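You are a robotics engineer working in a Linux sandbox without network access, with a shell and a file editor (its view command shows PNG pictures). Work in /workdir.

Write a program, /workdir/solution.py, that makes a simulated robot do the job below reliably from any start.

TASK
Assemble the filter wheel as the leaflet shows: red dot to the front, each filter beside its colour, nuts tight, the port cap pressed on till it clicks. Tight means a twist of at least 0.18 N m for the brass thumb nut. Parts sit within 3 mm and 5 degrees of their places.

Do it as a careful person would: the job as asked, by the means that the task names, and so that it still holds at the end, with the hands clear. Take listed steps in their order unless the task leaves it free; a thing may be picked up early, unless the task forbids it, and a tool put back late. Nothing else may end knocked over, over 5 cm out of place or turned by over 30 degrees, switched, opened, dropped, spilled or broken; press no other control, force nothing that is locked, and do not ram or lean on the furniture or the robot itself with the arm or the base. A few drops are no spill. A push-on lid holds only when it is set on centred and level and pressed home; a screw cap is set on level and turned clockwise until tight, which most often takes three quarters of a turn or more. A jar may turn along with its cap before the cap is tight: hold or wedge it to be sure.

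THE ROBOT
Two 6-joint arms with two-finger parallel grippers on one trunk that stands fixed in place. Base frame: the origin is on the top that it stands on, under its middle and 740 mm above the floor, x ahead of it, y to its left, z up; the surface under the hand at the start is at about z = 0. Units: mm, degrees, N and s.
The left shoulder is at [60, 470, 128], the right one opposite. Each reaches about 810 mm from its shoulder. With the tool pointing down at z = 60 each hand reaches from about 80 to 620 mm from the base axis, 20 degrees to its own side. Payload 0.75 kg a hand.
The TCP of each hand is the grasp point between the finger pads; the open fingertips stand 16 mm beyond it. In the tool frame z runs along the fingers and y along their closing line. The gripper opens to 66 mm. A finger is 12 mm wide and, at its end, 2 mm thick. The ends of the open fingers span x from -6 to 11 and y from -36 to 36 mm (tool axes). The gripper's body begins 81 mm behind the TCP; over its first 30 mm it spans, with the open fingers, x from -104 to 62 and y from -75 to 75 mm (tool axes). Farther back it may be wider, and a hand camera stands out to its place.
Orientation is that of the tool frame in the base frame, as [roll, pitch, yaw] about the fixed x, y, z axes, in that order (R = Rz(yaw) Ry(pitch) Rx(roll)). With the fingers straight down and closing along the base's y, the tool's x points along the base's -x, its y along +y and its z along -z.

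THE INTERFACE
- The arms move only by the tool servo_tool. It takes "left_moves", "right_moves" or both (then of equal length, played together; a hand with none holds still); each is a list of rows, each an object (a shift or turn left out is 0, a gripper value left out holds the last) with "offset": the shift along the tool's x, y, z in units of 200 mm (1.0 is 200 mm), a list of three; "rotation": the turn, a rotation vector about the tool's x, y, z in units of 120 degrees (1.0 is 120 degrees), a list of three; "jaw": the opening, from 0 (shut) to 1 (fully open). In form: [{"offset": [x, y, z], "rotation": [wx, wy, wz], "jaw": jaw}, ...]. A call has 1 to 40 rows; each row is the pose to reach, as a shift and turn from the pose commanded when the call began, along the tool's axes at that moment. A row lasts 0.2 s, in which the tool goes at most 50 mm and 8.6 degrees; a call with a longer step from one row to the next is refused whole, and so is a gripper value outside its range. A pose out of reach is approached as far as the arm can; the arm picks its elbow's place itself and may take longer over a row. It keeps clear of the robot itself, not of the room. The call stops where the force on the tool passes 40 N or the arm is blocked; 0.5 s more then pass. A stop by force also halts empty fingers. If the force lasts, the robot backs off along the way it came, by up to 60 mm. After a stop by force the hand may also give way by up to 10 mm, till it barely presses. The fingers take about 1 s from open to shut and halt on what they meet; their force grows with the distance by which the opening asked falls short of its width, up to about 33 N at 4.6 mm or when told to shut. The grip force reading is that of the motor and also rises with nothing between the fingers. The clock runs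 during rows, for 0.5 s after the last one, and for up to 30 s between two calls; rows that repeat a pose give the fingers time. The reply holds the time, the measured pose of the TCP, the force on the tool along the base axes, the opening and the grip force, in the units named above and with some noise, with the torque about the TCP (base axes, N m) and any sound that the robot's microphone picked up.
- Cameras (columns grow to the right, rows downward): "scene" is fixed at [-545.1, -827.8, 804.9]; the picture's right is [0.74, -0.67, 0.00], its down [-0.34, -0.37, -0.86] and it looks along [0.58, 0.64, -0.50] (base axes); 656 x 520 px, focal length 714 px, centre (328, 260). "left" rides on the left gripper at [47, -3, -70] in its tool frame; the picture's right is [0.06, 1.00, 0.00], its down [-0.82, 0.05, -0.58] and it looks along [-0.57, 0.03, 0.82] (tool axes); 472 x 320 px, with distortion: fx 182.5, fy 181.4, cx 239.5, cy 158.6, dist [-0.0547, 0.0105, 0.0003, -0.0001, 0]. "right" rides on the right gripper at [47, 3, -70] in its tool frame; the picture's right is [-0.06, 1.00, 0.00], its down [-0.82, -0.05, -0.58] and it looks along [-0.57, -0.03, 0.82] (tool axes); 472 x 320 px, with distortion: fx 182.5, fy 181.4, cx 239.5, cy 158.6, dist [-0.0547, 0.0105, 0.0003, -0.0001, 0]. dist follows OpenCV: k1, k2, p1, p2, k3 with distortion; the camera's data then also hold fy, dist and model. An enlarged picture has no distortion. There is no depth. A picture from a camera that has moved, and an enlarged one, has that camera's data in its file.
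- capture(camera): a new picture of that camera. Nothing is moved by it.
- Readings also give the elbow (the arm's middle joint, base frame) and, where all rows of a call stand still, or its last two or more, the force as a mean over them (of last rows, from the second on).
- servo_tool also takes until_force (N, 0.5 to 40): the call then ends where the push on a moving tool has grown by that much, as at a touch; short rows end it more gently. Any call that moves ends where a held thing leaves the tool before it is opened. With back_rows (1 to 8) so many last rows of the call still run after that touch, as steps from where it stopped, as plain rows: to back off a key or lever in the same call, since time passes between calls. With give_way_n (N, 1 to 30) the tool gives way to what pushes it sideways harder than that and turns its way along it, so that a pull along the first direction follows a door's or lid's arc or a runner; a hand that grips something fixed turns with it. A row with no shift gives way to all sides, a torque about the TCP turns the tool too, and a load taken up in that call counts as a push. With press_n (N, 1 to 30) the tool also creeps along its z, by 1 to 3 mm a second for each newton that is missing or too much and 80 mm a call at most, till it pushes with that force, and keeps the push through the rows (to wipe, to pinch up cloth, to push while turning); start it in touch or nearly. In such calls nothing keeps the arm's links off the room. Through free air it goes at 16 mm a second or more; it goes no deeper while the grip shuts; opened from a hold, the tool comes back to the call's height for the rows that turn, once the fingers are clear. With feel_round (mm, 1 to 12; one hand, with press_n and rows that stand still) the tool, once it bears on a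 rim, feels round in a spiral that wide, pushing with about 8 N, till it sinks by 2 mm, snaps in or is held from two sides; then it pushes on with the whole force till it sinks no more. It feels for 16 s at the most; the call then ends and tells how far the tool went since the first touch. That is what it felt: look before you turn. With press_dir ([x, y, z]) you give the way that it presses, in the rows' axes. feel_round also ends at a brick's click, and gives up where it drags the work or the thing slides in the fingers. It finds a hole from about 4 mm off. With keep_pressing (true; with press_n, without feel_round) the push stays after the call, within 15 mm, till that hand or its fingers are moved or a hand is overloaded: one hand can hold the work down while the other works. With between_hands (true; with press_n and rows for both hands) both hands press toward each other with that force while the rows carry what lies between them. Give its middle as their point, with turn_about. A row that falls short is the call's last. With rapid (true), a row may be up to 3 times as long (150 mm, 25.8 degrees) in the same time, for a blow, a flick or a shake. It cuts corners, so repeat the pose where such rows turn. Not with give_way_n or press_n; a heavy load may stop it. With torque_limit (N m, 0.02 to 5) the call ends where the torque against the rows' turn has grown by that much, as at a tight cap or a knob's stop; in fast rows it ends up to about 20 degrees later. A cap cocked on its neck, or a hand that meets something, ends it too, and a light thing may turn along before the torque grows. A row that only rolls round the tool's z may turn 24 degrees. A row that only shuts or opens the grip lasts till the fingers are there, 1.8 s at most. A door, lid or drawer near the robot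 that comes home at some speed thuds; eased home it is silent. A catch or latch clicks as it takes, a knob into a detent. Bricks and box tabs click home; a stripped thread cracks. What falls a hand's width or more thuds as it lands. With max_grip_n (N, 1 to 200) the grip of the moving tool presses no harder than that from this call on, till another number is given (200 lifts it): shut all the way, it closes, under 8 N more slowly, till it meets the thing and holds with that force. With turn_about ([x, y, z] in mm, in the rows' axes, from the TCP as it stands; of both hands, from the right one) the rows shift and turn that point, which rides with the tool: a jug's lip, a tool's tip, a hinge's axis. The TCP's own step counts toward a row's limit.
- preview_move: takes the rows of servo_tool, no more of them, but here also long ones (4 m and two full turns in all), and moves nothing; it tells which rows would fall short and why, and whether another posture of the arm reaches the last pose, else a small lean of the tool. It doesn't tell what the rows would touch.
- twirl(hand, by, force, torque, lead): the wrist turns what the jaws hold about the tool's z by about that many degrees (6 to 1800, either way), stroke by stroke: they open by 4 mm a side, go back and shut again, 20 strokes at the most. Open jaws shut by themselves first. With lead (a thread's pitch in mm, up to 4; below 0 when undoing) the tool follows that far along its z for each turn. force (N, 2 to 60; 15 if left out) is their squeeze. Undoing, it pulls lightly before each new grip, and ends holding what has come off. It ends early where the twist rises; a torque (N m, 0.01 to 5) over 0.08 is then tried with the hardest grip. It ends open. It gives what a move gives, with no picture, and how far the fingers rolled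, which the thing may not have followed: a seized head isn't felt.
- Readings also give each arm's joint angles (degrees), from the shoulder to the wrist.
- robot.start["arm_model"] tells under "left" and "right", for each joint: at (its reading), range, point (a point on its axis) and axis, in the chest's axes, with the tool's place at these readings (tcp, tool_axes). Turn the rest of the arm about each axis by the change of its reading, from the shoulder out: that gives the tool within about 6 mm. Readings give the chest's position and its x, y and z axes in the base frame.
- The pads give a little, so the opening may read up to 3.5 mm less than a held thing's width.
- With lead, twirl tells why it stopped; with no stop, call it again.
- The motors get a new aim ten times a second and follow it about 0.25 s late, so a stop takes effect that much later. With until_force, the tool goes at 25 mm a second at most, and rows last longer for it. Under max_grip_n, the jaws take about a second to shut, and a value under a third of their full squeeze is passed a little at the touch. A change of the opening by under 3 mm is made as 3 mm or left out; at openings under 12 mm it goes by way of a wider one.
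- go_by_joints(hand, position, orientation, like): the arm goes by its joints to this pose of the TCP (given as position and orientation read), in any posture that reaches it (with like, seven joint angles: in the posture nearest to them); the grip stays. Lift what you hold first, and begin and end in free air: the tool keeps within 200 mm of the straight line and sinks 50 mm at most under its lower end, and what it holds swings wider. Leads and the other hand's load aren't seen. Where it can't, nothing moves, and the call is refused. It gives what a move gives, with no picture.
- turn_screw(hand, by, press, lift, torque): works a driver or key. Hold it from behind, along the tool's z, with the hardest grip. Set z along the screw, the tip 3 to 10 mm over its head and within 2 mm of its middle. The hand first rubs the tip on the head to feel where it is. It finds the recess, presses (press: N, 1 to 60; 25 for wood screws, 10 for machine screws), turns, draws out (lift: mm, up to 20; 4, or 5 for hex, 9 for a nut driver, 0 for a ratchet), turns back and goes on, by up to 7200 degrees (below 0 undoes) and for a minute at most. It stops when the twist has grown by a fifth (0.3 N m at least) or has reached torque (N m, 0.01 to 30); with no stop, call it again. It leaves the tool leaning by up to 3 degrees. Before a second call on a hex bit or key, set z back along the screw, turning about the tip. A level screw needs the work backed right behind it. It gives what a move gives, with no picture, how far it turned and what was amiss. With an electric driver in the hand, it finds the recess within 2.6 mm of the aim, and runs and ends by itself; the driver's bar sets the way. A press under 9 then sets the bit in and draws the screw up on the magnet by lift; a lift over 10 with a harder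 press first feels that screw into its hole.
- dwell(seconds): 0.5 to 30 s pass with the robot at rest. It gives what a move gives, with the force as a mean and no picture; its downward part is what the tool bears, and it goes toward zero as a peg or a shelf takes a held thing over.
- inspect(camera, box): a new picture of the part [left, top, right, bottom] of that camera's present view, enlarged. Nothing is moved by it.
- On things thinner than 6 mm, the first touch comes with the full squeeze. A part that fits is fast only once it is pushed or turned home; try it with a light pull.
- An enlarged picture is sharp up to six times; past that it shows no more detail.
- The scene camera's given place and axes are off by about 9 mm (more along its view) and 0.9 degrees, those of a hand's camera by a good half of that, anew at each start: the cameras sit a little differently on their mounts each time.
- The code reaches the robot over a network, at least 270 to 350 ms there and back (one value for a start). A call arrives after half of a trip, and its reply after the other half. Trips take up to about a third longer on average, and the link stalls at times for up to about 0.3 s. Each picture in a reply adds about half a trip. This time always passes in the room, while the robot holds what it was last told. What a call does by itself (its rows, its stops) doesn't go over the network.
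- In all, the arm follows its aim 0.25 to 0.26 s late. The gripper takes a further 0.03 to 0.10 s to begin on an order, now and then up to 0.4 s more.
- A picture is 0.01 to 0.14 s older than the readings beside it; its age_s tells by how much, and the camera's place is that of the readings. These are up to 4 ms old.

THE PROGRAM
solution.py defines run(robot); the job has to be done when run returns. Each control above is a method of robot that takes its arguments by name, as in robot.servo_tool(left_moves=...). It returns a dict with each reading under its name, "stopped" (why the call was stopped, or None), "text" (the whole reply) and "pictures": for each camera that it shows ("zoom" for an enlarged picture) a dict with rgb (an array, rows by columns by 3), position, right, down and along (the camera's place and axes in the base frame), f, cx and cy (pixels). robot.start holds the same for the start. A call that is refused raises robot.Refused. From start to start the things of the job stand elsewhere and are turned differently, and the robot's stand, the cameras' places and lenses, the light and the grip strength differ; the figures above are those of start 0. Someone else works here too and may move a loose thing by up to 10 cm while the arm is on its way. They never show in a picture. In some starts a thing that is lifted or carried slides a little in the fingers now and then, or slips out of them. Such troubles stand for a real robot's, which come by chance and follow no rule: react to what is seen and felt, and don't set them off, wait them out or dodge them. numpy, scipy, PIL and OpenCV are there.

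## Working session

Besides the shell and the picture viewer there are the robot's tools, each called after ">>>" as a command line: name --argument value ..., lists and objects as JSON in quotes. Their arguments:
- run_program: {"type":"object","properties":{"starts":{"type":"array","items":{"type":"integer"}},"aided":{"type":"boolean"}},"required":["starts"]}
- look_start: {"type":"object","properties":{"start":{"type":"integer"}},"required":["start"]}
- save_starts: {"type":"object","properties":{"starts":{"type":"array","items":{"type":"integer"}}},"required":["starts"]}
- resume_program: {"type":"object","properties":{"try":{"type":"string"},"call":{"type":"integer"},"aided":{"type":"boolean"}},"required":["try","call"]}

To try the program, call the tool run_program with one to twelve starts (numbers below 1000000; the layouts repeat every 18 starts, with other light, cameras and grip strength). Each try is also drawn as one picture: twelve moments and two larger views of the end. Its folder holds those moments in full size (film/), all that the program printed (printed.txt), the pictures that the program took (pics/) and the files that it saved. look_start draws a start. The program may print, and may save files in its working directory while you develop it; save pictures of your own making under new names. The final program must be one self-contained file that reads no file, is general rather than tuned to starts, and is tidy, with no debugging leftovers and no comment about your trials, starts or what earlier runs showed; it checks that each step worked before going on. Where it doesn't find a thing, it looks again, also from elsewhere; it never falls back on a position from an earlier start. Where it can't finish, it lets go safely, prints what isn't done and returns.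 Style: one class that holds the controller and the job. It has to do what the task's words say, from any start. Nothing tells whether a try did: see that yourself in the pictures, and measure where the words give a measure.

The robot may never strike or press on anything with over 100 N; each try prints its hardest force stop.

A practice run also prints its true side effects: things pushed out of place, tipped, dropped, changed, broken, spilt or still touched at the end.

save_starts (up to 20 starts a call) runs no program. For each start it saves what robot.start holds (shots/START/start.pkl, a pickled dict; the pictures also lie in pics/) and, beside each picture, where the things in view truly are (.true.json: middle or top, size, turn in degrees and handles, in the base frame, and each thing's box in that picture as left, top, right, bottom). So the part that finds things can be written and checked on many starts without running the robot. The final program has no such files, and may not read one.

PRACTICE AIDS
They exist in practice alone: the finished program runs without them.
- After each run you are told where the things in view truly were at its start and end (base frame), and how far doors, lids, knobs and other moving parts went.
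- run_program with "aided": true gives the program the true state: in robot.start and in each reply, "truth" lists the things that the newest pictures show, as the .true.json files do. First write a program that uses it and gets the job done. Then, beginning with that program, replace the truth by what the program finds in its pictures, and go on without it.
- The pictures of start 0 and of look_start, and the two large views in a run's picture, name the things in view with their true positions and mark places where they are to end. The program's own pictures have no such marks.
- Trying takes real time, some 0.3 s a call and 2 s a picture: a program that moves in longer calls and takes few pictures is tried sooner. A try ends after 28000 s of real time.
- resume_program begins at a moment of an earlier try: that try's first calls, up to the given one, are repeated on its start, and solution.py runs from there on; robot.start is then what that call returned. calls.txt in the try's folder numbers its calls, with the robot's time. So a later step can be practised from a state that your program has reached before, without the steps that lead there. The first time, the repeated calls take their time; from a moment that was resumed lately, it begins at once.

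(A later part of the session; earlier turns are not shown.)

```bash
cd /workdir && cat src/d_job.py
```

```text
    # ------------------------------------------------------------ the table

    def survey(self):
        """Look over the whole table with both hands, from other places than the time before."""
        views = []
        for hand in HANDS:
            for x, y, yaw in SURVEYS[self.surveys % len(SURVEYS)]:
                pose = downward((x, SIDE[hand] * y, 220), SIDE[hand] * yaw)
                self.travel(hand, pose, gap=FULL_GAP)
                views.append(self.look(hand))
        self.surveys += 1
        return views

    def chart(self, views):
        """Keep the views, and note where things stand on the table. Gives them from above."""
        self.views = [dict(view, pose=self.camera_at(view["hand"], view["joints"]))
                      for view in views]
        layers = [top_view(view, self.floors() + 10) for view in self.views]
        taken = coverage(layers, marked) > 0.55
        taken = cv2.morphologyEx(taken.astype(np.uint8), cv2.MORPH_OPEN, np.ones((2, 2)))
        self.clutter = MAP[::2, ::2][taken[::2, ::2] > 0]
        return layers

    def prepare(self):
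        """Survey the table, find the base, and calibrate both arms against it."""
        self.sightings, self.carriers = [], {}
        for hand in HANDS:
            self.park(hand)
            if not any(self.sight_fingers(hand) for _ in self.sides(hand, 3)):
                raise RuntimeError(f"the {hand} camera does not make out its fingers")
        blue = coverage(self.chart(self.survey()), slate) * (MAP[..., 0] < 520)
        spots = peaks(cv2.blur(cv2.blur(blue, (75, 75)), (15, 15)), 0.2, 1000)
        if not spots:
            raise RuntimeError("the base is not in sight")
        self.carriers["base"] = frame((*spots[0], TABLE_TO_BASE))
        if not all(self.calibrate(hand) for hand in HANDS[::-1]):
            raise RuntimeError("the base is not made out")
        self.chart(self.views)
        self.spare_cover = self.find(COVER)
        return True

    def seat_of(self, part):
        return self.carriers[part.carrier] @ frame(part.seat)

    def assembly(self, without=None):
        """The solids of the base and of the parts that are on it, but for the one so named."""
        solids = [] if without == "base" else placed(self.carriers["base"], BASE_SOLIDS)
        for part in self.fitted:
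            if part.name != without:
                solids += placed(self.seat_of(part), solids_of(part))
        return solids

    def floors(self):
        """For each place on MAP, the height at which a loose part would lie there."""
        if not self.carriers:
            return np.zeros(MAP.shape[:2])
        base = self.carriers["base"]
        floors = TABLE_TO_BASE * (abs((MAP - base[:2, 3]) @ base[:2, :2]).max(-1) < 77)
        if COVER in self.fitted:
            floors[floors > 0] += NUT_SEAT
        elif WHEEL in self.fitted:
            floors[distances(base[:3, 3]) < WHEEL.radius] += BUSH_HEIGHT + WHEEL_TOP
        return floors

    def obstacles(self, spot=(0, 0), spared=0.0):
        """The solids on the table, leaving out loose things within spared mm of the spot."""
        base = self.carriers["base"]
        solids = [*ROBOT_SOLIDS, *self.assembly(), *placed(base, plate(0) + LEAFLET_SOLIDS)]
        for cover in (self.carriers.get("cover"), self.spare_cover):
            if cover is not None:
                solids += placed(cover, plate(EYELET_TOP))
        loose = self.clutter[(np.linalg.norm(self.clutter - spot[:2], axis=1) > spared)
                             & (abs(self.clutter - base[:2, 3]).max(1) > 95)]
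        return np.array(solids + [(x, y, 0, 45, 2) for x, y in loose])

    def known(self, part):
        """The solids that stand out of base, wheel and cover, but for those at the part's seat."""
        solids, floors, seat = self.assembly(), self.floors(), self.seat_of(part)[:2, 3]
        if self.spare_cover is not None and part is not COVER:
            solids += placed(self.spare_cover, COVER_SOLIDS)
        return [(*spot, foot, top, radius) for *spot, foot, top, radius in solids
                if radius < 20 and top > at(floors, spot) and np.linalg.norm(seat - spot) > 10]

    def resemblance(self, part, views, height=10):
        """For each place on MAP, how much it looks like the part, this high above its floor."""
        known, heights = self.known(part), self.floors() + height
        layers = [top_view(blinded(view, known), heights) for view in views]
        scores = likeness(layers, part.colour, part.hole, part.radius)
        for *spot, _, _, radius in known:
            scores[distances(spot) < radius] = 0
        for *spot, _, _, radius in ROBOT_SOLIDS:
            scores[distances(spot) < radius + min(part.extent, 60) - 10] = 0
        return scores

    def candidates(self, part, views):
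        """Places that look like the part, the likeliest first."""
        scores = self.resemblance(part, views)
        ahead, aside = np.moveaxis(MAP - self.carriers["base"][:2, 3], -1, 0)
        scores[(ahead > 205) & ((abs(aside) < 200) | (aside > 370))] = 0      # the leaflets
        scores[(aside < -585) | (aside > 445)] = 0                            # other workplaces
        scores *= 1 - 0.5 * ramp(aside, 260, 340)                             # another kit's parts
        doubtful = np.maximum(abs(ahead), abs(aside)) < 76 + min(part.extent, 60)
        for spot in self.doubted:
            doubtful |= distances(spot) < part.radius
        scores[doubtful] *= 0.4
        return peaks(scores, max(0.06, 0.3 * scores.max()), 1.5 * part.radius)

    def look_round(self, part, spot):
        """Places near the spot that look like the part, seen afresh from higher up."""
        hand = min(HANDS, key=lambda hand: np.linalg.norm(spot - self.shoulder[hand][:2]))
        yaw, views = self.outward(hand, spot), []
        for turn, back in ((0, 110), (0, 20), (SIDE[hand] * 150, 30)):
            over = transform(yawed(yaw + turn, (*spot, 220)), (-back, 0, 0))
            self.travel(hand, downward((max(over[0], 170), *over[1:]), yaw + turn), gap=FULL_GAP)
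            views.append(self.look(hand))
        return [other for other in self.candidates(part, views)
                if np.linalg.norm(other - spot) < 200]

    def places(self, part):
        """Where to look for the part: where it should be, then round about, then anywhere."""
        charted = self.candidates(part, self.views)
        for spot in charted[:1] if self.left_at is None else [self.left_at]:
            yield spot
            yield from self.look_round(part, spot)[:3]
        yield from charted[1:2]
        for _ in range(3):
            self.chart(self.survey())
            yield from self.candidates(part, self.views)[:4]

    def examine(self, hand, part, spot):
        """The pose of the part if it lies at this spot below the hand, else None.

        A part that does not lie flat has to be seen alike from two sides.
        """
        known, middles = self.known(part), []
        for _ in self.sides(hand, 3):
            scores = self.resemblance(part, [self.look(hand)], part.grip[2])
            spots = peaks(scores * (distances(spot) < 25), 0.08, 100)
            if not spots:
                break
            anchor = frame((*spots[0], at(self.floors(), spots[0])))
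            view = blinded(self.look(hand, box(anchor, part.extent + 12, 20)), known)
            pose = recognise(view, part, anchor, self.assembly())
            if pose is not None and all(np.linalg.norm(pose[:2, 3] - other) > radius
                                        for *other, _, _, radius in known):
                middle = transform(pose, (0, 0, part.height / 2))
                if lies_flat(pose) or any(np.linalg.norm(middle - other) < 6 for other in middles):
                    return pose
                middles.append(middle)
        return None

    def find(self, part):
        """Find the part, and measure it from close by."""
        for spot in self.places(part):
            lying = frame((spot[0] - part.grip[0], spot[1], at(self.floors(), spot)))
            hand, grip = self.choose_grip(part, lying)
            if hand is not None:
                self.travel(hand, raised(grip, 62), gap=FULL_GAP)
                lying = self.examine(hand, part, spot)
                if lying is not None:
                    return lying
            self.doubted.append(spot)
        raise LookupError(f"the {part.name} is not to be found")

    # ------------------------------------------------------------ choosing

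    def serves(self, hand, part):
        """Whether the hand, pointing straight down, reaches the part's seat."""
        spot = transform(self.seat_of(part), part.grip) + (0, 0, part.entry + 3)
        return self.can_reach(hand, pinch(spot, self.outward(hand, spot)))

    def choose_seating(self, hand, part, held):
        """The cost and the turn with which a part so held best goes on its seat, if it can."""
        best = DETOUR, None
        lean = abs(righting(held))
        if lean > SEATING_LEAN or not self.serves(hand, part):
            return best
        solids, points = np.array(self.assembly()), hand_points(part.width + 2 * RELEASE)
        for turn in [0] if part in KEYED else range(0, 360, 10):
            pose = self.seat_of(part) @ yawed(turn) @ invert(held)
            if self.can_reach(hand, raised(pose, part.entry + 3)):
                cost = (self.strain(hand, pose) + 5 * crowding(transform(pose, points), solids, 4)
                        + 3 * (1 + held[0, 0]) * (part is COVER))
                if best[1] is None or cost < best[0]:
                    best = cost, turn
        return best

    def choose_grip(self, part, lying):
        """The hand and the pose that best take the part, if it can be, straight to its seat."""
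        solids = self.obstacles(transform(lying, part.grip), part.extent + 10)
        points = hand_points(part.width + 2 * OPENING)
        options, onward = [], {}
        for hand, grip in product(HANDS, grips(part, lying)):
            if self.can_reach(hand, raised(grip, 12)):
                held = invert(grip) @ lying
                lean = abs(righting(held))
                if part in KEYED or (hand, round(lean)) not in onward:
                    onward[hand, round(lean)] = self.choose_seating(hand, part, held)[0]
                cost = (self.strain(hand, grip) + crowding(transform(grip, points), solids, 10)
                        + min(onward[hand, round(lean)], DETOUR) + lean
                        + np.linalg.norm(self.wrist_offset(hand, grip)) / 300)
                options.append((cost + 10 * likes(grip, self.tried), hand, grip))
        for _ in range(min(len(options), 40)):
            options.sort(key=itemgetter(0))
            _, hand, grip = options.pop(0)
            self.make_room(hand)
            if self.allows(hand, grip):
                return hand, grip
            options = [(cost + 5 * likes(other, [grip]), *rest, other)
                       for cost, *rest, other in options]
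        return None, None

    def free_spot(self):
        """The tool's pose that sets the held part down, as upright as can be, in a free place."""
        hand, part, held = self.hand, self.part, self.held
        lean = np.clip(righting(held), -MOST_LEAN, MOST_LEAN)
        shoulders = [self.shoulder[other] for other in HANDS if self.serves(other, part)]
        body = np.vstack([ring(0, 0, 0, radius)[:, :3]
                          for radius in np.linspace(0.3, 1, 4) * (part.extent + 8)])
        points, here = hand_points(part.width + 2 * OPENING), self.tool(hand)[:3, 3]
        spots = grid(range(100, 460, 12), self.carriers["base"][1, 3] + span(264, 12), [0])
        best, solids = (np.inf, None), self.obstacles()
        for spot in sorted(spots, key=lambda spot: np.linalg.norm(spot - here)):
            way = np.linalg.norm(spot - here) / 300
            if way > best[0]:
                break
            if not any(250 < np.hypot(*(spot - shoulder)[:2]) < 555 for shoulder in shoulders):
                continue
            for turn in (0, 90, -90) if abs(lean) > SEATING_LEAN else (0,):
                pose = downward(spot, self.outward(hand, spot) + turn, lean)
                pose[:3, 3] += spot - transform(pose @ held, (0, 0, part.height / 2))
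                pose = raised(pose, -min(lowest(part, pose @ held), fingertips(pose) - 1))
                if self.can_reach(hand, raised(pose, 25)):
                    taken = np.vstack([body + spot, transform(pose, points)])
                    cost = way + self.strain(hand, pose) + crowding(taken, solids, 20)
                    best = min(best, (cost, pose), key=itemgetter(0))
        if best[1] is None:
            raise RuntimeError("there is no place to set it down")
        return best[1]

    # ------------------------------------------------------------ measuring

    def sight_held(self):
        """Measure where the part is in the hand; it may have slid, swung or turned there."""
        hand, part = self.hand, self.part
        view = self.look(hand, box(self.tool(hand) @ self.held, part.extent + 6, 18))
        view["pose"] = self.true_mount(hand)
        middle = frame(transform(self.held, part.grip))
        stance = invert(middle) @ self.held
        shape, best = posed(part.edges, stance), (0.5, middle)
        turns = sorted(span(16 if part in KEYED else 0, 2), key=abs)
        for doubt, swing, turn in (*product([4], [0], turns),
                                   *product([9], (0, 10, -10, 20, -20, 32, -32), [0])):
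            shifts = grid(span(doubt, doubt / 7), span(2, 1), span(doubt, doubt / 5))
            pose = sweep(view, shape, middle, shifts, [(0, swing, turn)], 2.5)
            match, pose = fit_upright(view, shape, pose, 3 if part in KEYED else 0.1)
            best = max(best, (match - abs(swing) / 400, pose), key=itemgetter(0))
            if best[0] > 0.7 and not swing:
                break
        self.held = best[1] @ stance

    def sight_carrier(self, name):
        """Measure the base, the wheel or the cover from where the hand is."""
        hand, pose = self.hand, self.carriers[name]
        view = self.look(hand, box(pose, 70, 30))
        if self.held is not None:
            view = blinded(view, placed(self.tool(hand) @ self.held, solids_of(self.part)))
        edges = {"base": base_edges, "wheel": wheel_edges, "cover": cover_edges}[name]
        shape = screened(edges, placed(invert(pose), self.assembly(without=name)))
        spread, best = (1, 1, 1, 0.3, 0.3, 1), 0.5
        for doubt in (0, 4):
            found = sweep(view, shape, pose, grid(span(doubt, 1), span(doubt, 1), [0]),
                          grid([0], [0], span(22 if name == "wheel" else 0, 1)))
            found, match, _ = fit(view, shape, found, spread)
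            if match > best:
                best, self.carriers[name] = match, levelled(found)
            if match > 0.7:
                break
        return best > 0.5

    def sight_seated(self):
        """The pose of the part as it lies on or over its seat, or None if it is not seen there."""
        hand, part = self.hand, self.part
        seat = self.seat_of(part)
        view = self.look(hand, box(seat, part.extent + 8, part.entry + part.height))
        shape, best = screened(part.edges, placed(invert(seat), self.assembly())), (0.5, None)
        levels = [0], [part.rest + 2], np.arange(0, part.entry + 2, 1.5)
        for perch, heights in (*product([frame()], levels), *product(perches(part), [[0]])):
            pose = sweep(view, shape, seat @ perch, grid(span(3, 0.5), span(3, 0.5), heights),
                         grid([0], [0], span(22 if part is WHEEL else 0, 1)), 2.5)
            best = max(best, fit_upright(view, shape, pose, 3 if part in KEYED else 0.1),
                       key=itemgetter(0))
            if best[0] > 0.86:
                break
        return best[1]

    def inspect_seat(self, rest, slack=1.0):
        """Look if the part lies level, at most rest mm over its seat. Gives that and its pose."""
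        hand, part, seen = self.hand, self.part, None
        over = transform(self.seat_of(part), part.grip) + (0, 0, 47 + part.rest)
        self.move(hand, pinch(over, yaw_of(self.tool(hand))), gap=FULL_GAP)
        for attempt in self.sides(hand, 2):
            if attempt:
                self.sight_carrier(part.carrier)
            pose = self.sight_seated()
            if pose is not None:
                seen, miss = pose, pose[:3, 3] - self.seat_of(part)[:3, 3]
                excess = np.hypot(*miss[:2]) / 2.2, (miss[2] - rest) / 1.6, tilt_of(pose) / 3.5
                if max(excess) < slack:
                    return True, pose
        return False, seen

    # ------------------------------------------------------------ handling

    def holding(self):
        return self.gap(self.hand) > 6

    def grasp(self, part):
        self.set_gap(self.hand, 0)
        if not -4.5 < self.gap(self.hand) - part.width < 1.5:
            raise RuntimeError("the fingers have not got it")

    def pick(self, lying):
        """Take the part up from where it lies."""
        part = self.part
        hand, grip = self.choose_grip(part, lying)
        self.left_at = transform(lying, part.grip)[:2]
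        if hand is None:
            raise RuntimeError("neither hand can take it")
        self.tried.append(grip)
        if np.linalg.norm(difference(self.tool(hand), grip)[[0, 1, 3, 4, 5]]) > 35:
            self.travel(hand, raised(grip, 62))
        self.move(hand, raised(grip, 45), gap=part.width + 2 * OPENING)
        self.arrive(hand, grip)
        self.grasp(part)
        self.held = invert(self.tool(hand)) @ lying
        self.held[1, 3] -= transform(self.held, part.grip)[1]
        self.clicked = False
        self.rise(hand)
        self.chart([blinded(view, placed(lying, solids_of(part)), 5) for view in self.views])

    def let_go(self):
        """Take the load off the arm, open the fingers a little and go up."""
        hand = self.hand
        if self.held is not None:
            self.left_at = transform(self.tool(hand) @ self.held, self.part.grip)[:2]
            self.held = None
        self.relax(hand)
        self.set_gap(hand, self.gap(hand) + 2 * RELEASE + 1.5)
        self.move(hand, raised(self.tool(hand), 22), 6)

    def set_down(self):
        """Set the held part down where it can be taken better."""
        hand = self.hand
        self.rise(hand)
        self.sight_held()
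        pose = self.free_spot()
        self.travel(hand, raised(pose, 45))
        self.move(hand, raised(pose, 12), 15)
        self.move(hand, raised(pose, -2.5), 4, free=False)
        self.let_go()

    def lower(self, goal):
        """Lower the lined-up part gently till it goes no further. True if it has gone in."""
        hand, part = self.hand, self.part
        joints, height = self.joints(hand), part.entry - 2.5
        drops = np.linspace(0, self.above(hand, goal) - height, 5)[1:]
        self.follow(hand, joints + np.outer(drops, self.dip(hand, joints)), free=False)
        shift = self.joints(hand) - self.posture(hand, raised(goal, self.above(hand, goal)))
        while (self.above(hand, goal) > part.rest + 0.3 and height > part.rest - 4
               and self.above(hand, goal) < height + 7 and self.push(hand) < BINDING):
            height -= min(5, max(height - part.rest + 1.5, 2.5))
            start = min(self.above(hand, goal), height + 5)
            self.follow(hand, [self.posture(hand, raised(goal, between)) + shift
                               for between in np.linspace(start, height, 3)[1:]], free=False)
        return self.above(hand, goal) < (2.5 if part is COVER else part.entry - 1.6)

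    def insert(self, turn):
        """Set the held part on its seat, with this turn, and let it go."""
        hand, part = self.hand, self.part
        for _ in range(3):
            self.travel(hand, raised(self.seat_of(part) @ yawed(turn) @ invert(self.held),
                                     part.entry + 35))
            self.sight_held()
            self.sight_carrier(part.carrier)
            if abs(righting(self.held)) > SEATING_LEAN + 4:
                raise RuntimeError("it has swung round in the fingers")
            goal = self.seat_of(part) @ yawed(turn) @ invert(self.held)
            self.move(hand, raised(goal, part.entry + 2 * HOVER), 10)
            self.line_up(hand, raised(goal, part.entry), 0.55, 0.25 if part is COVER else 1.0)
            if self.lower(goal):
                self.let_go()
                return
            self.relax(hand)
        raise RuntimeError("it does not go on its seat")

    def press(self, pose, forces):
        """Press the part down with the fingertips, harder and harder unless it clicks."""
        hand, part = self.hand, self.part
        over = transform(pose, (0, 0, part.height)) + (0, 0, 9)
        over = pinch(over, yaw_of(self.tool(hand)), aside=3.4)
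        self.move(hand, raised(over, 25), gap=min(part.width - 5, 20))
        self.arrive(hand, over, (1.2, 1.2, 3))
        for force in forces:
            self.servo(hand, [self.aim[hand]] * 8, press_n=force)
            if self.clicked:
                break
        self.move(hand, raised(over, 20), 8)

    def screw(self, pose):
        """Run the nut down in long strokes, and tighten it in short ones till the pads slip.

        Each short stroke gains a little, so there are more of them while the twist is not ample.
        """
        hand, part = self.hand, self.part
        spot = np.array([*pose[:2, 3], self.seat_of(part)[2, 3] + 8.6])
        start = pinch(spot, self.outward(hand, spot) + STROKE / 2, aside=1.0)
        self.move(hand, pinch(spot + (0, 0, 25), yaw_of(self.tool(hand)), aside=0))
        idle, twists, down = [], [], False
        for _ in range(24):
            self.set_gap(hand, part.width + 10)
            back = self.joints(hand)[5] - self.posture(hand, start)[5]
            self.roll(hand, SIDE[hand] * back, 22)
            if (abs(difference(start, self.tool(hand))[:3]) > (1.8, 2.5, 2.5)).any():
                self.arrive(hand, start, (1.2, 1.4, 1.6))
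                self.relax(hand)
            self.grasp(part)
            if down:
                friction = np.median(idle) if idle else 0.03
                twists.append(max([self.roll(hand, 9, 3) for _ in range(4)]) - friction)
                down = twists[-1] > TIGHT / 2
                enough = AMPLE if len(twists) < 6 else TIGHT
                if down and len(twists) > 1 and max(twists) >= enough:
                    self.let_go()
                    return
            else:
                twist = self.roll(hand, STROKE, 10, torque_limit=0.12)
                down, twists = bool(self.reading["stopped"]), []
                idle += [] if down else [twist]
        raise RuntimeError("it does not come tight")

    # ------------------------------------------------------------ the job

    def settle(self):
        """See that the part sits on its seat, and make it fast. Gives that and its pose."""
        part = self.part
        sits, pose = self.inspect_seat(part.rest)
        if pose is not None and not sits:
            self.press(pose, [6])
            sits, pose = self.inspect_seat(part.rest, 1.35)
        if sits and part in NUTS:
            self.screw(pose)
            sits = self.inspect_seat(0, 1.35)[0]
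        if sits and part is CAP:
            self.press(pose, [12, 20, 28])
            sits = self.clicked and self.inspect_seat(0, 1.35)[0]
        if sits and part in KEYED:
            self.carriers[part.name] = levelled(pose)
        return sits, pose

    def install(self):
        """Take the part in work one step on its way. True once it is fitted."""
        part, seat, seen = self.part, self.seat_of(self.part)[:2, 3], None
        if (self.left_at is not None and np.linalg.norm(self.left_at - seat) < 20
                and self.serves(self.hand, part)):
            sits, seen = self.settle()
            if sits:
                return True
        self.pick(seen if part in KEYED and seen is not None else self.find(part))
        turn = self.choose_seating(self.hand, part, self.held)[1]
        if turn is None:
            self.set_down()
        else:
            self.insert(turn)
        return False

    def align_wheel(self):
        """Turn the wheel by its hub toward the front. True once the red dot is there."""
        wheel = self.carriers["wheel"]
        hand, grip = self.choose_grip(WHEEL, wheel)
        if hand is None:
            raise RuntimeError("neither hand can take the hub")
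        self.travel(hand, raised(grip, 55), gap=FULL_GAP)
        if not (self.sight_carrier("base") and self.sight_carrier("wheel")):
            self.tried.append(grip)
            raise RuntimeError("the wheel is not made out")
        self.carriers["wheel"] = red_to_front(self.look(hand), self.carriers["wheel"])
        error = wrap(yaw_of(self.carriers["wheel"]) - yaw_of(self.carriers["base"]))
        if abs(error) < 1.2:
            return True
        grip[:3, 3] += self.carriers["wheel"][:3, 3] - wheel[:3, 3]
        self.move(hand, raised(grip, 25), gap=WHEEL.width + 8)
        self.arrive(hand, grip, (1.2, 1.2, 1.6))
        self.relax(hand)
        self.grasp(WHEEL)
        self.roll(hand, np.clip(error, -25, 25), 2)
        self.let_go()
        return False

    def back_off(self):
        """Get the hand at work empty and clear."""
        if self.held is not None and self.holding():
            self.set_down()
        else:
            self.let_go()

    def persist(self, step, name, tries):
        """Repeat the step till it is done, backing off after each trouble."""
        troubled, self.tried = False, []
        for _ in range(tries):
            try:
                if troubled:
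                    self.back_off()
                    troubled = False
                if step():
                    return
            except (RuntimeError, self.robot.Refused) as trouble:
                print(f"{name}: {trouble}")
                troubled = True
        raise LookupError(f"{name} does not succeed")

    def assemble(self):
        self.persist(self.prepare, "finding the base", 3)
        for part in STEPS:
            if part in (CELLS[0], COVER):
                self.persist(self.align_wheel, "turning the wheel", 12)
            if part is COVER:
                self.spare_cover = None
            self.part, self.left_at = part, None
            self.persist(self.install, f"fitting the {part.name}", 14)
            self.fitted.append(part)

    def run(self):
        try:
            self.assemble()
            print("The filter wheel is assembled.")
        except LookupError as trouble:
            missing = ", ".join(part.name for part in STEPS if part not in self.fitted)
            print(f"Stopping: {trouble}. Not done: {missing}.")
        for step in (self.back_off, *(partial(self.park, hand) for hand in HANDS)):
            try:
                step()
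            except (RuntimeError, self.robot.Refused) as trouble:
                print(f"standing clear: {trouble}")
```

View /workdir/runs/031_start268/film.png

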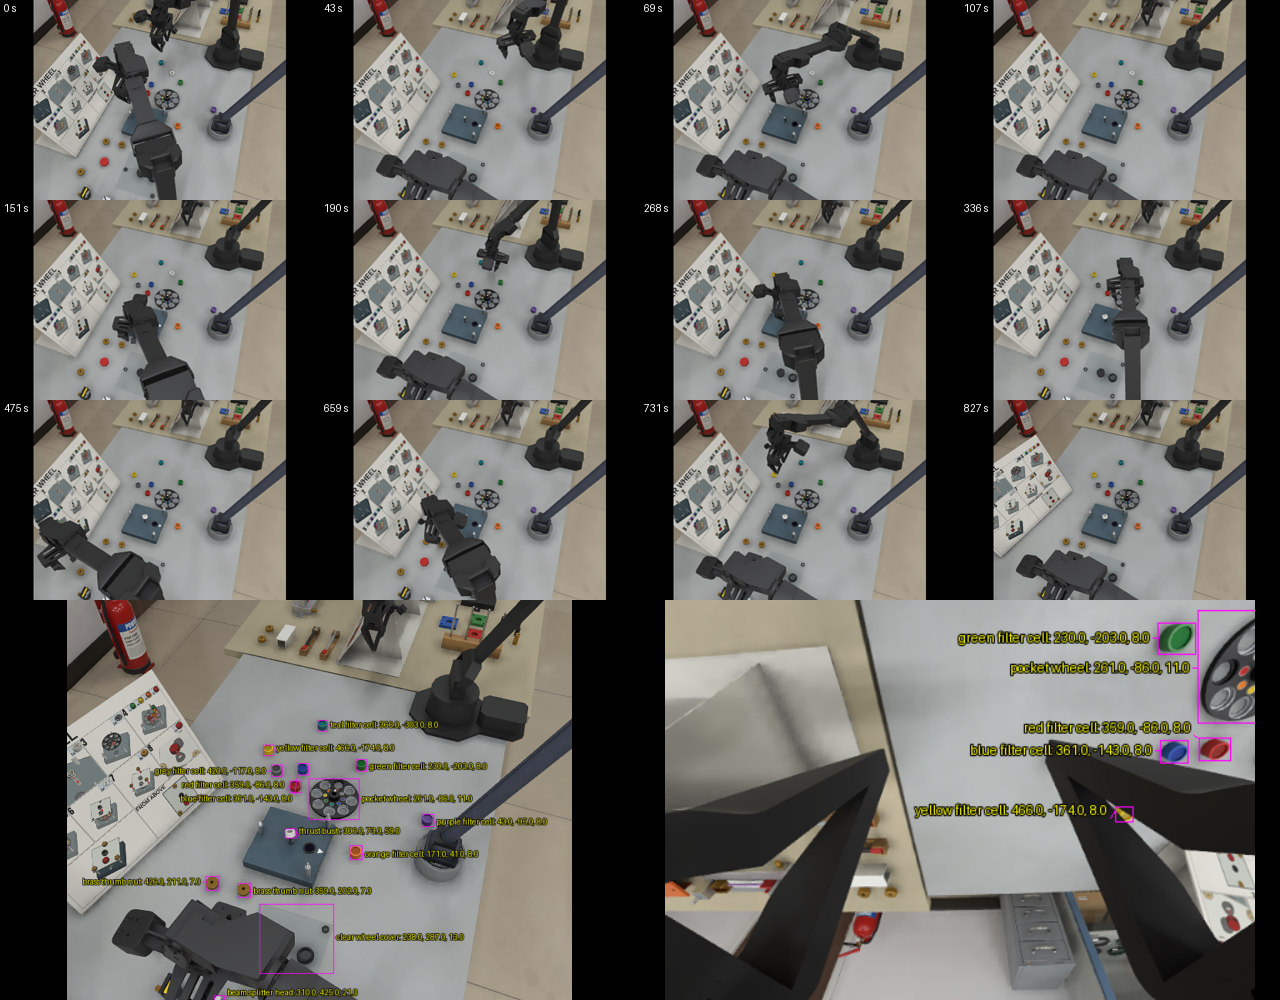

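```bash
cd /workdir && cat src/b_parts.py
```

```text
# ---------------------------------------------------------------- the parts
# A part is found as a ring (hole, radius) of its colour. It reaches extent mm from its origin,
# and is pinched at grip, where it is width wide. It belongs at seat on its carrier, which it first
# meets entry mm higher; rest mm above its seat it stops, till it is screwed or pressed home.

Part = namedtuple("Part", "name edges colour hole radius extent width height grip "
                          "carrier seat entry rest", defaults=[0.0])

CELL_COLOURS = {"red": hued(0, 10), "orange": hued(22, 10), "yellow": hued(51, 8),
                "green": hued(130, 22), "teal": hued(183, 14), "blue": hued(227, 15),
                "purple": hued(267, 20), "grey": greyish}
BRASS = hued(39, 9)
COVER_SEAT, NUT_SEAT, CAP_SEAT = 35.7, 39.6, 6.8
BUSH = Part("bush", bush_edges, whitish, 6.5, 11.5, 11, 22, BUSH_HEIGHT, (0, 0, 6.7),
            "base", (0, 0, 0), SHAFT_TOP)
WHEEL = Part("wheel", wheel_edges, blackish, 0, 58, 59, 25.8, 22, (0, 0, 15.5),
             "base", (0, 0, BUSH_HEIGHT), SHAFT_TOP - BUSH_HEIGHT)
CELLS = [Part(f"{name} cell", cell_edges, colour, 0, 11 if name == "grey" else 12.7, 13, 25.4, 15,
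              (0, 0, 12.2), "wheel", (*42 * way, POCKET_FLOOR), WHEEL_TOP - POCKET_FLOOR)
         for (name, colour), way in zip(CELL_COLOURS.items(), POCKET_WAYS)]
COVER = Part("cover", cover_edges, blackish, 0, 15, 108, 30, 24, (KNOB_X, 0, 17),
             "base", (0, 0, COVER_SEAT), STUD_TOP - COVER_SEAT)
NUTS = [Part(f"{name} nut", nut_edges, BRASS, 0, 12.8, 13, 25.8, 14, (0, 0, 8),
             "base", (*post, NUT_SEAT), STUD_TOP - NUT_SEAT, 6.2)
        for name, post in zip(("left", "right", "back"), POSTS)]
CAP = Part("port cap", cap_edges, CELL_COLOURS["red"], 0, 16.8, 17, 33.6, 12, (0, 0, 7.5),
           "cover", (PORT_X, 0, CAP_SEAT), PORT_TOP - CAP_SEAT, 2.0)
STEPS = [BUSH, WHEEL, *CELLS, COVER, *NUTS, CAP]
KEYED = (WHEEL, COVER)             # these have to be turned the right way
REVERSIBLE = (BUSH, *CELLS)        # these are alike either way up
MOST_LEAN = 40.0                   # at which the hand still clears the table


def lowest(part, pose):
    """The height of the lowest point of a round part."""
    rims = np.vstack([ring(0, 0, z, part.extent)[:, :3] for z in (0, part.height)])
    return transform(pose, rims)[:, 2].min()


def solids_of(part):
    plain = [(0, 0, 0, part.height, part.extent)]
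    return WHEEL_SOLIDS if part is WHEEL else COVER_SOLIDS if part is COVER else plain


def grips(part, lying):
    """The poses in which the tool may pinch the part, across its axis, as it lies."""
    tilt = tilt_of(lying)
    spot = transform(lying, part.grip if tilt < 35 else (0, 0, part.height / 2))
    if lies_flat(lying):
        ways = product(range(0, 360, 15), (0, 7, 14, -14) if tilt < 90 else (-MOST_LEAN, MOST_LEAN))
    else:
        ways = product(yaw_toward(lying[:3, 2]) + np.array([0, 180]), span(MOST_LEAN, 5))
    poses = [pinch(spot, yaw, lean) for yaw, lean in ways]
    return [raised(pose, max(lowest(part, lying) + 2.7 - fingertips(pose), 0)) for pose in poses]


def stances(part):
    """The ways in which the part may lie about the place where its colour is seen.

    Gives those in which it lies flat, and those in which it lies on its side or leans on something.
    """
    if part in KEYED:
        middles = (KNOB_X, PORT_X) if part is COVER else (0,)
        return [[frame((-x, 0, height)) for x in middles] for height in (0, 12)]
    groups = ((0,), (90, 25, 50)) if part in REVERSIBLE else ((0, 180), (90, 25, 50, 130, 155))
    groups = [[frame(turn=(0, tilt, 0)) @ frame((0, 0, -part.height / 2)) for tilt in tilts]
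              for tilts in groups]
    return [[raised(pose, -lowest(part, pose)) for pose in poses] for poses in groups]


def perches(part):
    """The poses, from its seat, of a cover that rests on the tips of some of the studs."""
    poses = []
    for lifts in list(product((0, part.entry), repeat=3))[1:] if part is COVER else ():
        along, across, height = np.linalg.solve(np.c_[POSTS, np.ones(3)], lifts)
        tilt = np.degrees([across, -along])
        poses += [frame((0, 0, height), (*tilt, turn)) for turn in (0, 2, -2)]
    return poses


def recognise(view, part, anchor, screens):
    """The pose of the part near the anchor that best explains the view, or None."""
    keyed, (flat, tipped) = part in KEYED, stances(part)
    level = (3, 3, 6 if anchor[2, 3] else 1, 0.5, 0.5, 3 if keyed else 0.1)
    loose = (3, 3, 8, 8, 8, 3) if keyed else (3, 3, 3, 2, 10, 3)
    best_merit, best_match, best = 0, 0, None
    for poses, spread, turn, least in ((flat, level, 180 * keyed, 0.6), (tipped, loose, 180, 0.73)):
        for stance in poses if best_match < 0.75 else ():
            shape = screened(posed(part.edges, stance), placed(invert(anchor), screens))
            pose, match = measure(view, shape, anchor, 10, turn, spread)
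            merit = (match - least) * len(shape(transform(invert(pose), view["pose"][:3, 3])))
            if merit > best_merit and pose[2, 3] > anchor[2, 3] - 7:
                best_merit, best_match, best = merit, match, pose @ stance
    return red_to_front(view, best) if part is WHEEL and best is not None else best


def red_to_front(view, wheel):
    """Of the wheel's eight like turns, the one that has its dots where they belong."""
    dots = transform(wheel, [(*21.46 * way, 0) for way in POCKET_WAYS])
    *tones, weight = [at(layer, dots) for layer in top_view(view, wheel[2, 3] + WHEEL_TOP)]
    likes = np.array([cell.colour(*tones) for cell in CELLS[:7]]) * (weight > 0)
    votes = [np.trace(np.roll(likes, -turn, axis=1)) + 0.5 * (turn == 0) for turn in range(8)]
    return wheel @ yawed(45 * np.argmax(votes))
```

```bash
cd /workdir && cat src/c_ctl.py
```

```text
# ---------------------------------------------------------------- the robot

HANDS = ("left", "right")
SIDE = {"left": 1, "right": -1}
DRIVEN = [0, 1, 3, 4, 5, 6]        # those of the seven joints read that move
WRIST_TO_TCP = 200.0
ARM_REACH = 597.0                  # shoulder to wrist, with the elbow still a little bent
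ROLL_LIMIT = 155.0
FULL_GAP = 66.0
ROBOT_SOLIDS = [(0, 0, 0, 70, 47), (-10, 0, 0, 400, 32),
                *[(60, y, 0, top, r) for y in (-470, 470) for top, r in ((20, 100), (170, 60))]]
# A joint's aim differs from its reading by LAG, and by the friction's PLAY along its last way.
LAG = np.array([0.0, -0.5, -0.42, 0.0, -0.08, 0.0])
PLAY = np.array([0.11, 0.6, 0.38, 0.1, 0.15, 0.1])
SHAKE = np.array([0.6, 0.0, -1.08, 0.66, 0.78, 1.08])       # a swing that frees it from friction

TRAVEL = 125.0                     # the TCP's height between places
HOVER = 9.0                        # how far above its entry a part is lined up
OPENING, RELEASE = 8.0, 3.5        # the room beside each finger, in taking and in letting go
SEATING_LEAN = 16.0                # the most that the tool leans as it sets a part on its seat
DETOUR = 30.0                      # the cost of having to set a part down on the way
BINDING, BLOCKED = 9.0, 12.0       # the pushes (N) that tell that a part, or the hand, is held up
STROKE = 300.0                     # the hand's turn (degrees) as it runs a nut down
TIGHT, AMPLE = 0.19, 0.3           # the twist (N m) that a nut has to meet, and the one aimed at
# The places (x, y, yaw) from which the left hand looks over the table; the right one mirrors them.
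SURVEYS = [((90, 270, 0), (170, 170, -130), (230, 130, 0), (370, 130, 0), (450, 320, 0),
            (250, 330, 0)),
           ((200, 300, 160), (220, 130, 180), (360, 60, 180), (400, 280, 180), (430, 170, 50),
            (300, 380, 60))]


class FilterWheelJob:
    """Holds the calibrated controller of both arms, and does the job with it.

    A RuntimeError is a trouble after which a step is tried again. A LookupError ends the job.
    """

    def __init__(self, robot):
        self.robot = robot
        self.reading = robot.start
        self.chain, self.shoulder, self.mount, self.aim = {}, {}, {}, {}
        self.faults = {hand: np.zeros(12) for hand in HANDS}     # of six joints and the camera
        chest = np.array(robot.start["chest position"])
        for hand in HANDS:
            model = {key: np.array(robot.start["arm_model"][hand][key])
                     for key in ("at", "point", "axis", "tcp", "tool_axes")}
            axes = model["axis"][DRIVEN]
            tool = frame(model["tcp"] + chest)
            tool[:3, :3] = Rotation.from_matrix(model["tool_axes"].T).as_matrix()
            self.chain[hand] = (model["at"][DRIVEN], model["point"][DRIVEN] + chest,
                                axes / np.linalg.norm(axes, axis=1)[:, None], tool)
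            self.shoulder[hand] = model["point"][1] + chest
            self.mount[hand] = (invert(self.read_pose(hand))
                                @ camera_pose(robot.start["pictures"][hand]))
            self.aim[hand] = self.joints(hand) + LAG
        self.sightings = []            # what the calibration rests on
        self.carriers = {}             # the poses of base, wheel and cover, once they are in place
        self.fitted = []
        self.views = self.clutter = self.spare_cover = None
        self.surveys, self.doubted = 0, []
        self.hand, self.part = HANDS[0], STEPS[0]      # the hand at work, and the part in work
        self.held = None               # the part's pose in that hand, while it is held
        self.left_at = None            # where the part has last left the hand
        self.tried = []                # the grips that have been tried on it
        self.clicked = False

    # ------------------------------------------------------------ kinematics

    def forward(self, hand, joints):
        """The tool's pose at these joint angles, and how it moves per degree of each."""
        rest, points, axes, tool = self.chain[hand]
        pose, lines = np.eye(4), []
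        for angle, point, axis in zip(joints - rest, points, axes):
            lines.append((transform(pose, point), pose[:3, :3] @ axis))
            step = frame(turn=axis * angle)
            step[:3, 3] = point - step[:3, :3] @ point
            pose = pose @ step
        pose = pose @ tool
        points, axes = np.array(lines).swapaxes(0, 1)
        return pose, np.vstack([np.radians(np.cross(axes, pose[:3, 3] - points)).T, axes.T])

    def inverse(self, hand, pose, joints):
        for _ in range(25):
            here, slope = self.forward(hand, joints)
            miss = (difference(here, pose).reshape(2, 3) @ here[:3, :3].T).ravel()
            step = np.linalg.solve(slope, miss)
            joints = joints + step.clip(-12, 12)
            if abs(step).max() < 1e-3:
                break
        return joints

    def wrist_offset(self, hand, pose):
        return transform(pose, (0, 0, -WRIST_TO_TCP)) - self.shoulder[hand]

    def outward(self, hand, spot):
        return yaw_toward(spot[:2] - self.shoulder[hand][:2])

    def rough_posture(self, hand, pose):
        waist = -SIDE[hand] * yaw_toward(self.wrist_offset(hand, pose))
        return np.array([waist, 15, 80, 0, 85, wrap(waist + SIDE[hand] * yaw_of(pose))])

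    def can_reach(self, hand, pose):
        return (110 < np.linalg.norm(self.wrist_offset(hand, pose)) <= ARM_REACH - 4
                and abs(self.rough_posture(hand, pose)[5]) < ROLL_LIMIT)

    def strain(self, hand, pose):
        """A cost for a wrist that is rolled far round, or bent far in the plane of the arm."""
        wrist = self.wrist_offset(hand, pose)[:2]
        bend = pose[:2, 2] @ wrist / np.linalg.norm(wrist)
        return (self.rough_posture(hand, pose)[5] / ROLL_LIMIT) ** 4 + (bend / 0.35) ** 4

    def posture(self, hand, pose):
        """The joint readings at which the tool truly has this pose."""
        if np.linalg.norm(self.wrist_offset(hand, pose)) > ARM_REACH + 2:
            raise RuntimeError(f"the {hand} arm does not reach {pose[:3, 3].round()}")
        return self.inverse(hand, pose, self.rough_posture(hand, pose)) - self.faults[hand][:6]

    def within_reach(self, hand, pose):
        """The pose, drawn in toward the shoulder at the same height if it lies too far out."""
        wrist = self.wrist_offset(hand, pose)
        most = np.sqrt((ARM_REACH - 0.5) ** 2 - wrist[2] ** 2)
        excess = max(1 - most / np.linalg.norm(wrist[:2]), 0)
        return frame((*-excess * wrist[:2], 0)) @ pose

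    def read_pose(self, hand):
        turn = Rotation.from_euler("xyz", self.reading[hand + "_orientation"], degrees=True)
        return frame(self.reading[hand + "_position"], turn.as_rotvec(degrees=True))

    def joints(self, hand, read_pose=None):
        """The joint readings, refined by the finer reading of the pose."""
        rough = np.array(self.reading[hand + "_joint angles"])[DRIVEN]
        return self.inverse(hand, self.read_pose(hand) if read_pose is None else read_pose, rough)

    def tool(self, hand, joints=None):
        """Where the tool truly is (or would be at these joint readings)."""
        joints = self.joints(hand) if joints is None else joints
        return self.forward(hand, joints + self.faults[hand][:6])[0]

    def above(self, hand, pose):
        return self.tool(hand)[2, 3] - pose[2, 3]

    def dip(self, hand, joints):
        """The turn of the shoulder that lowers the tool by a millimetre."""
        return np.eye(6)[1] / -self.forward(hand, joints)[1][2, 1]

    def true_mount(self, hand):
        return self.mount[hand] @ frame(self.faults[hand][6:9], self.faults[hand][9:])

    def gap(self, hand):
        return self.reading[hand + "_finger_gap"]

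    def push(self, hand):
        return self.reading[hand + "_ft_force"][2]

    # ------------------------------------------------------------ motion

    def rows(self, hand, aims):
        """The rows that give the motors these aims."""
        origin = self.forward(hand, self.aim[hand])[0]
        steps = [difference(origin, self.forward(hand, aim)[0]) for aim in aims]
        return [{"offset": (step[:3] / 200).tolist(), "rotation": (step[3:] / 120).tolist()}
                for step in steps]

    def allows(self, hand, pose):
        """Whether the robot will let the hand come down to the pose."""
        over = self.posture(hand, self.within_reach(hand, raised(pose, TRAVEL - 25)))
        aims = [*np.linspace(self.aim[hand], over, 6)[1:], self.posture(hand, pose) + LAG]
        reply = self.robot.preview_move(**{hand + "_moves": self.rows(hand, aims)})
        return "every row is in reach" in reply["text"]

    def learn_aim(self, hand, lead=0, share=1.0):
        """Correct what is believed of the motors' aim by where the joints have come to rest."""
        surprise = self.joints(hand) + LAG + lead - self.aim[hand]
        self.aim[hand] = self.aim[hand] + surprise - (1 - share) * surprise.clip(-0.6, 0.6)

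    def command(self, hand, rows, aim, **options):
        """Run rows that end at this aim. With options, the call is meant to end by itself."""
        self.reading = self.robot.servo_tool(**{hand + "_moves": rows}, **options)
        self.aim[hand] = aim
        self.clicked |= any(sound in self.reading["text"] for sound in ("snap", "click"))
        if self.reading["stopped"] or "press_n" in options:
            self.learn_aim(hand)
        if self.held is not None and not self.holding():
            raise RuntimeError("it has slipped out of the fingers")
        if self.reading["stopped"] and not options:
            raise RuntimeError(self.reading["stopped"])

    def servo(self, hand, aims, gap=None, **options):
        """Give the motors these aims, one to a row."""
        first = difference(*(self.forward(hand, aim)[0] for aim in (self.aim[hand], aims[0])))
        count = int(max(np.linalg.norm(first[:3]) / 45, np.linalg.norm(first[3:]) / 8)) + 1
        aims = [*np.linspace(self.aim[hand], aims[0], count + 1)[1:], *aims[1:]]
        while aims:
            batch, aims = aims[:24], aims[24:]
            rows = self.rows(hand, batch)
            if gap is not None:
                rows[0]["jaw"] = float(np.clip(gap / FULL_GAP, 0, 1))
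            self.command(hand, rows, batch[-1], **options)

    def set_gap(self, hand, gap):
        self.servo(hand, [self.aim[hand]], gap)

    def relax(self, hand):
        """Aim at where the arm is, so that it neither pushes nor creeps on."""
        self.servo(hand, [self.joints(hand) + LAG])

    def roll(self, hand, angle, step, **options):
        """Turn the hand clockwise about its own axis. Gives the twist that it then meets."""
        angles = np.linspace(0, angle, int(abs(angle) / step) + 2)[1:]
        rows = [{"rotation": [0, 0, float(turned) / 120]} for turned in angles]
        self.command(hand, rows, self.aim[hand] - SIDE[hand] * angle * np.eye(6)[5], **options)
        return self.reading[hand + "_ft_torque"][2]

    def sides(self, hand, count):
        """Count the looks from two or three sides, turning the hand where it is between them."""
        angle = SIDE[hand] * np.copysign(70, self.joints(hand)[5])
        for index in range(count):
            if index:
                self.roll(hand, angle, 20)
            yield index

    def follow(self, hand, path, gap=None, free=True):
        """Run through these joint readings, leading each joint by its play."""
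        aims, last, way = [], self.joints(hand), np.zeros(6)
        for joints in path:
            moving = abs(joints - last) > 0.012
            way = np.where(moving, np.sign(joints - last), way)
            last = np.where(moving, joints, last)
            aims.append(joints + LAG + way * PLAY)
        self.servo(hand, aims + aims[-1:], gap)
        if free:
            self.learn_aim(hand, way * PLAY, 0.35)

    def move(self, hand, pose, stride=28.0, **options):
        """Go along a straight line, by stride mm a row, as near to the pose as the arm reaches."""
        pose = self.within_reach(hand, pose)
        start, end = self.joints(hand), self.posture(hand, pose)
        origin = self.tool(hand, start)[:3, 3]
        swing = [self.tool(hand, joints) for joints in np.linspace(start, end, 9)]
        turn = 8 * max(np.linalg.norm(difference(*pair)[3:]) for pair in zip(swing, swing[1:]))
        count = int(max(np.linalg.norm(pose[:3, 3] - origin) / stride, turn / 6)) + 1
        path = []
        for share in np.arange(1, count) / count:
            joints = start + share * (end - start) + self.faults[hand][:6]
            between = self.forward(hand, joints)[0]
            between[:3, 3] = origin + share * (pose[:3, 3] - origin)
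            between = self.within_reach(hand, between)
            path.append(self.inverse(hand, between, joints) - self.faults[hand][:6])
        self.follow(hand, path + [end], **options)

    def rise(self, hand):
        """Go straight up to the travel height, at first slowly."""
        pose = self.tool(hand)
        if pose[2, 3] < TRAVEL - 30:
            self.move(hand, raised(pose, 20), 8)
        if pose[2, 3] < TRAVEL - 5:
            self.move(hand, raised(pose, TRAVEL - pose[2, 3]))

    def make_room(self, hand):
        """Get the other arm out of this one's way."""
        for other in HANDS:
            if other != hand and SIDE[other] * self.tool(other)[1, 3] < 400:
                self.park(other)

    def travel(self, hand, pose, **options):
        """Go to the pose by way of the travel height."""
        self.make_room(hand)
        self.hand = hand
        self.rise(hand)
        self.move(hand, raised(pose, max(TRAVEL - pose[2, 3], 0)), **options)
        if pose[2, 3] < TRAVEL:
            self.move(hand, pose, 20)

    def park(self, hand):
        self.rise(hand)
        self.move(hand, downward((260, SIDE[hand] * 430, 220), 0))

    def arrive(self, hand, pose, slack=(1.5, 2.5, 1.6)):
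        """Come down onto the pose, and anew if the joints stick too far from it."""
        for _ in range(4):
            self.move(hand, raised(pose, 12), 15)
            self.move(hand, pose, 5)
            for _ in range(2):
                if slack[2] < self.above(hand, pose) < 9 and self.push(hand) < BLOCKED:
                    nudge = self.above(hand, pose) * self.dip(hand, self.joints(hand))
                    self.servo(hand, [self.aim[hand] + nudge] * 2)
            miss = abs(difference(pose, self.tool(hand))[:3])
            if (miss < slack).all() or self.push(hand) > BLOCKED and self.above(hand, pose) > 4:
                break
        if max(*miss[:2], self.above(hand, pose)) > 4:
            raise RuntimeError(f"the {hand} hand does not get down to {pose[:3, 3].round()}")

    def line_up(self, hand, pose, slack, turn_slack):
        """From just above, line the tool up so that the shoulder alone can lower it to the pose.

        The joints stick and slip by a millimetre or so, and land more exactly from a dying swing.
        The wrist makes up for what the arm has missed.
        """
        goal = self.posture(hand, pose)
        hover = goal - HOVER * self.dip(hand, goal)
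        slope = self.forward(hand, goal)[1]
        slope = slope - np.outer(slope[:, 1], slope[2] / slope[2, 1])
        level = [0, 1, 5]
        for attempt in range(8):
            if attempt == 0 or self.above(hand, pose) < 3.5:
                self.follow(hand, np.linspace(self.joints(hand), hover, 5)[1:])
            joints = self.joints(hand)
            step = (goal - joints) * (1, 0, 1, 1, 1, 1)
            miss = slope @ step
            excess = np.hypot(*miss[:2]) / slack, *abs(miss[3:5]), abs(miss[5]) / turn_slack
            if max(excess) < 1 + attempt / 10:
                break
            step[:3] *= abs(step[:3]) * np.linalg.norm(slope[:2, :3], axis=0) > 1.5
            step[3:] = np.linalg.solve(slope[level, 3:], (miss - slope[:, :3] @ step[:3])[level])
            step[3:] *= abs(step[3:]) > (slack / 6, slack / 6, turn_slack / 2)
            swings = np.outer([(1 - row / 12) * (-1) ** (row // 2) for row in range(13)], SHAKE)
            self.servo(hand, joints + step + LAG + swings * (step != 0))
            believed = self.aim[hand]
            self.learn_aim(hand, share=0.5)
            self.aim[hand] = np.where(step != 0, self.aim[hand], believed)

    # ------------------------------------------------------------ seeing

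    def look(self, hand, around=None):
        """A view by the hand's camera; enlarged so as just to hold the points around, if given."""
        window = None if around is None else self.window(hand, around)
        reply = (self.robot.capture(camera=hand) if window is None
                 else self.robot.inspect(camera=hand, box=window))
        view = dict(next(iter(reply["pictures"].values())), hand=hand)
        view["pixels"] = view["rgb"].astype(np.float32)
        view["joints"] = self.joints(hand, camera_pose(view) @ invert(self.mount[hand]))
        view["pose"] = self.camera_at(hand, view["joints"])
        blind = np.zeros(view["rgb"].shape[:2], np.uint8)
        for corners in finger_corners(self.gap(hand)):
            paint(view, blind, transform(invert(self.true_mount(hand)), corners))
        margin = int(5 + view["f"] / 100)
        view["blind"] = cv2.dilate(blind, np.ones((margin, margin))) > 0
        return view

    def camera_at(self, hand, joints=None):
        return self.tool(hand, joints) @ self.true_mount(hand)

    def window(self, hand, points):
        """The part of the camera's view that holds the points, or None if that is most of it."""
        picture = self.robot.start["pictures"][hand]
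        size = np.array(picture["rgb"].shape[1::-1])
        pixels = project(picture, transform(invert(self.camera_at(hand)), points)).clip(0, size)
        share = max(((np.ptp(pixels, axis=0) + 10) / size).max(), 1 / 6)
        if share > 0.8:
            return None
        corner = (pixels.min(0) + pixels.max(0) - share * size) / 2
        corner = corner.clip(0, size * (1 - share))
        return [int(value) for value in (*corner, *corner + share * size)]

    # ------------------------------------------------------------ calibration

    def sight_fingers(self, hand):
        """Measure where the camera sits on the hand, by the open fingers in its picture."""
        mount, edges = self.true_mount(hand), finger_edges(self.gap(hand))
        view = self.look(hand)
        view.update(pose=mount, blind=np.zeros_like(view["blind"]))
        shifts = grid(span(12, 1.5), span(12, 1.5), span(24, 2)) @ mount[:3, :3].T
        tool = sweep(view, lambda eye: edges, np.eye(4), shifts)
        tool, match, information = fit(view, lambda eye: edges, tool, (5, 5, 5, 1, 1, 1))
        if match > 0.8:
            self.sightings.append((hand, None, invert(mount) @ tool, weights(information)))
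            self.faults[hand][6:] = difference(self.mount[hand], invert(tool) @ mount)
        return match > 0.8

    def sight_base(self, hand, doubt):
        """Measure the base from where the hand is, when it is known to within doubt mm."""
        view, spread = self.look(hand), (8, 8, 8, 3, 3, 3)
        base = sweep(view, base_edges, self.carriers["base"],
                     grid(span(doubt, 3), span(doubt, 3), [0]), grid([0], [0], span(doubt / 4, 3)))
        base = fit(view, base_edges, base, spread, (7, 5, 3, 2))[0]
        view = self.look(hand, box(base, 79, 40))
        base, match, information = fit(view, base_edges, base, spread, (3, 2, 2))
        if match > 0.65:
            seen = invert(view["pose"]) @ base
            self.sightings.append((hand, view["joints"], seen, weights(information)))
        return match > 0.65

    def adjust(self):
        """Find the joint offsets, camera mounts and base pose that explain all sightings."""
        usual = np.tile([3, 1, 1, 3, 3, 3, 4, 4, 7, 0.5, 0.5, 0.5], 2)
        base = self.carriers["base"]
        start = np.r_[(*self.faults.values(), base[:2, 3], yaw_of(base))]

        def misses(values):
            self.faults = dict(zip(HANDS, values[:24].reshape(2, 12).copy()))
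            self.carriers["base"] = pose = yawed(values[26], (*values[24:26], TABLE_TO_BASE))
            rows = [weight @ (difference(np.eye(4), self.true_mount(hand) @ seen) if joints is None
                              else difference(pose, self.camera_at(hand, joints) @ seen))
                    for hand, joints, seen, weight in self.sightings]
            return np.concatenate([*rows, values[:24] / usual, (values[24:] - start[24:]) / 50])

        misses(least_squares(misses, start, loss="soft_l1", ftol=1e-4).x)

    def calibrate(self, hand):
        """Look at the base from all round, from near and from far. True if it was made out."""
        home = self.outward(hand, self.carriers["base"][:3, 3])
        count = 0
        for turn, back, height, lean in ((0, 20, 190, 0), (70, 40, 130, 0), (140, 20, 140, 0),
                                         (0, 50, 130, 0), (-70, 40, 130, 0), (-140, 20, 140, 0),
                                         (-20, 140, 125, 0), (0, 220, 170, 10)):
            over = yawed(home + turn, (*self.carriers["base"][:2, 3], height))
            self.travel(hand, downward(transform(over, (-back, 0, 0)), home + turn, lean))
            if self.sight_base(hand, (60, 30, 15)[min(count, 2)]):
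                count += 1
                self.adjust()
        return count >= 4
```

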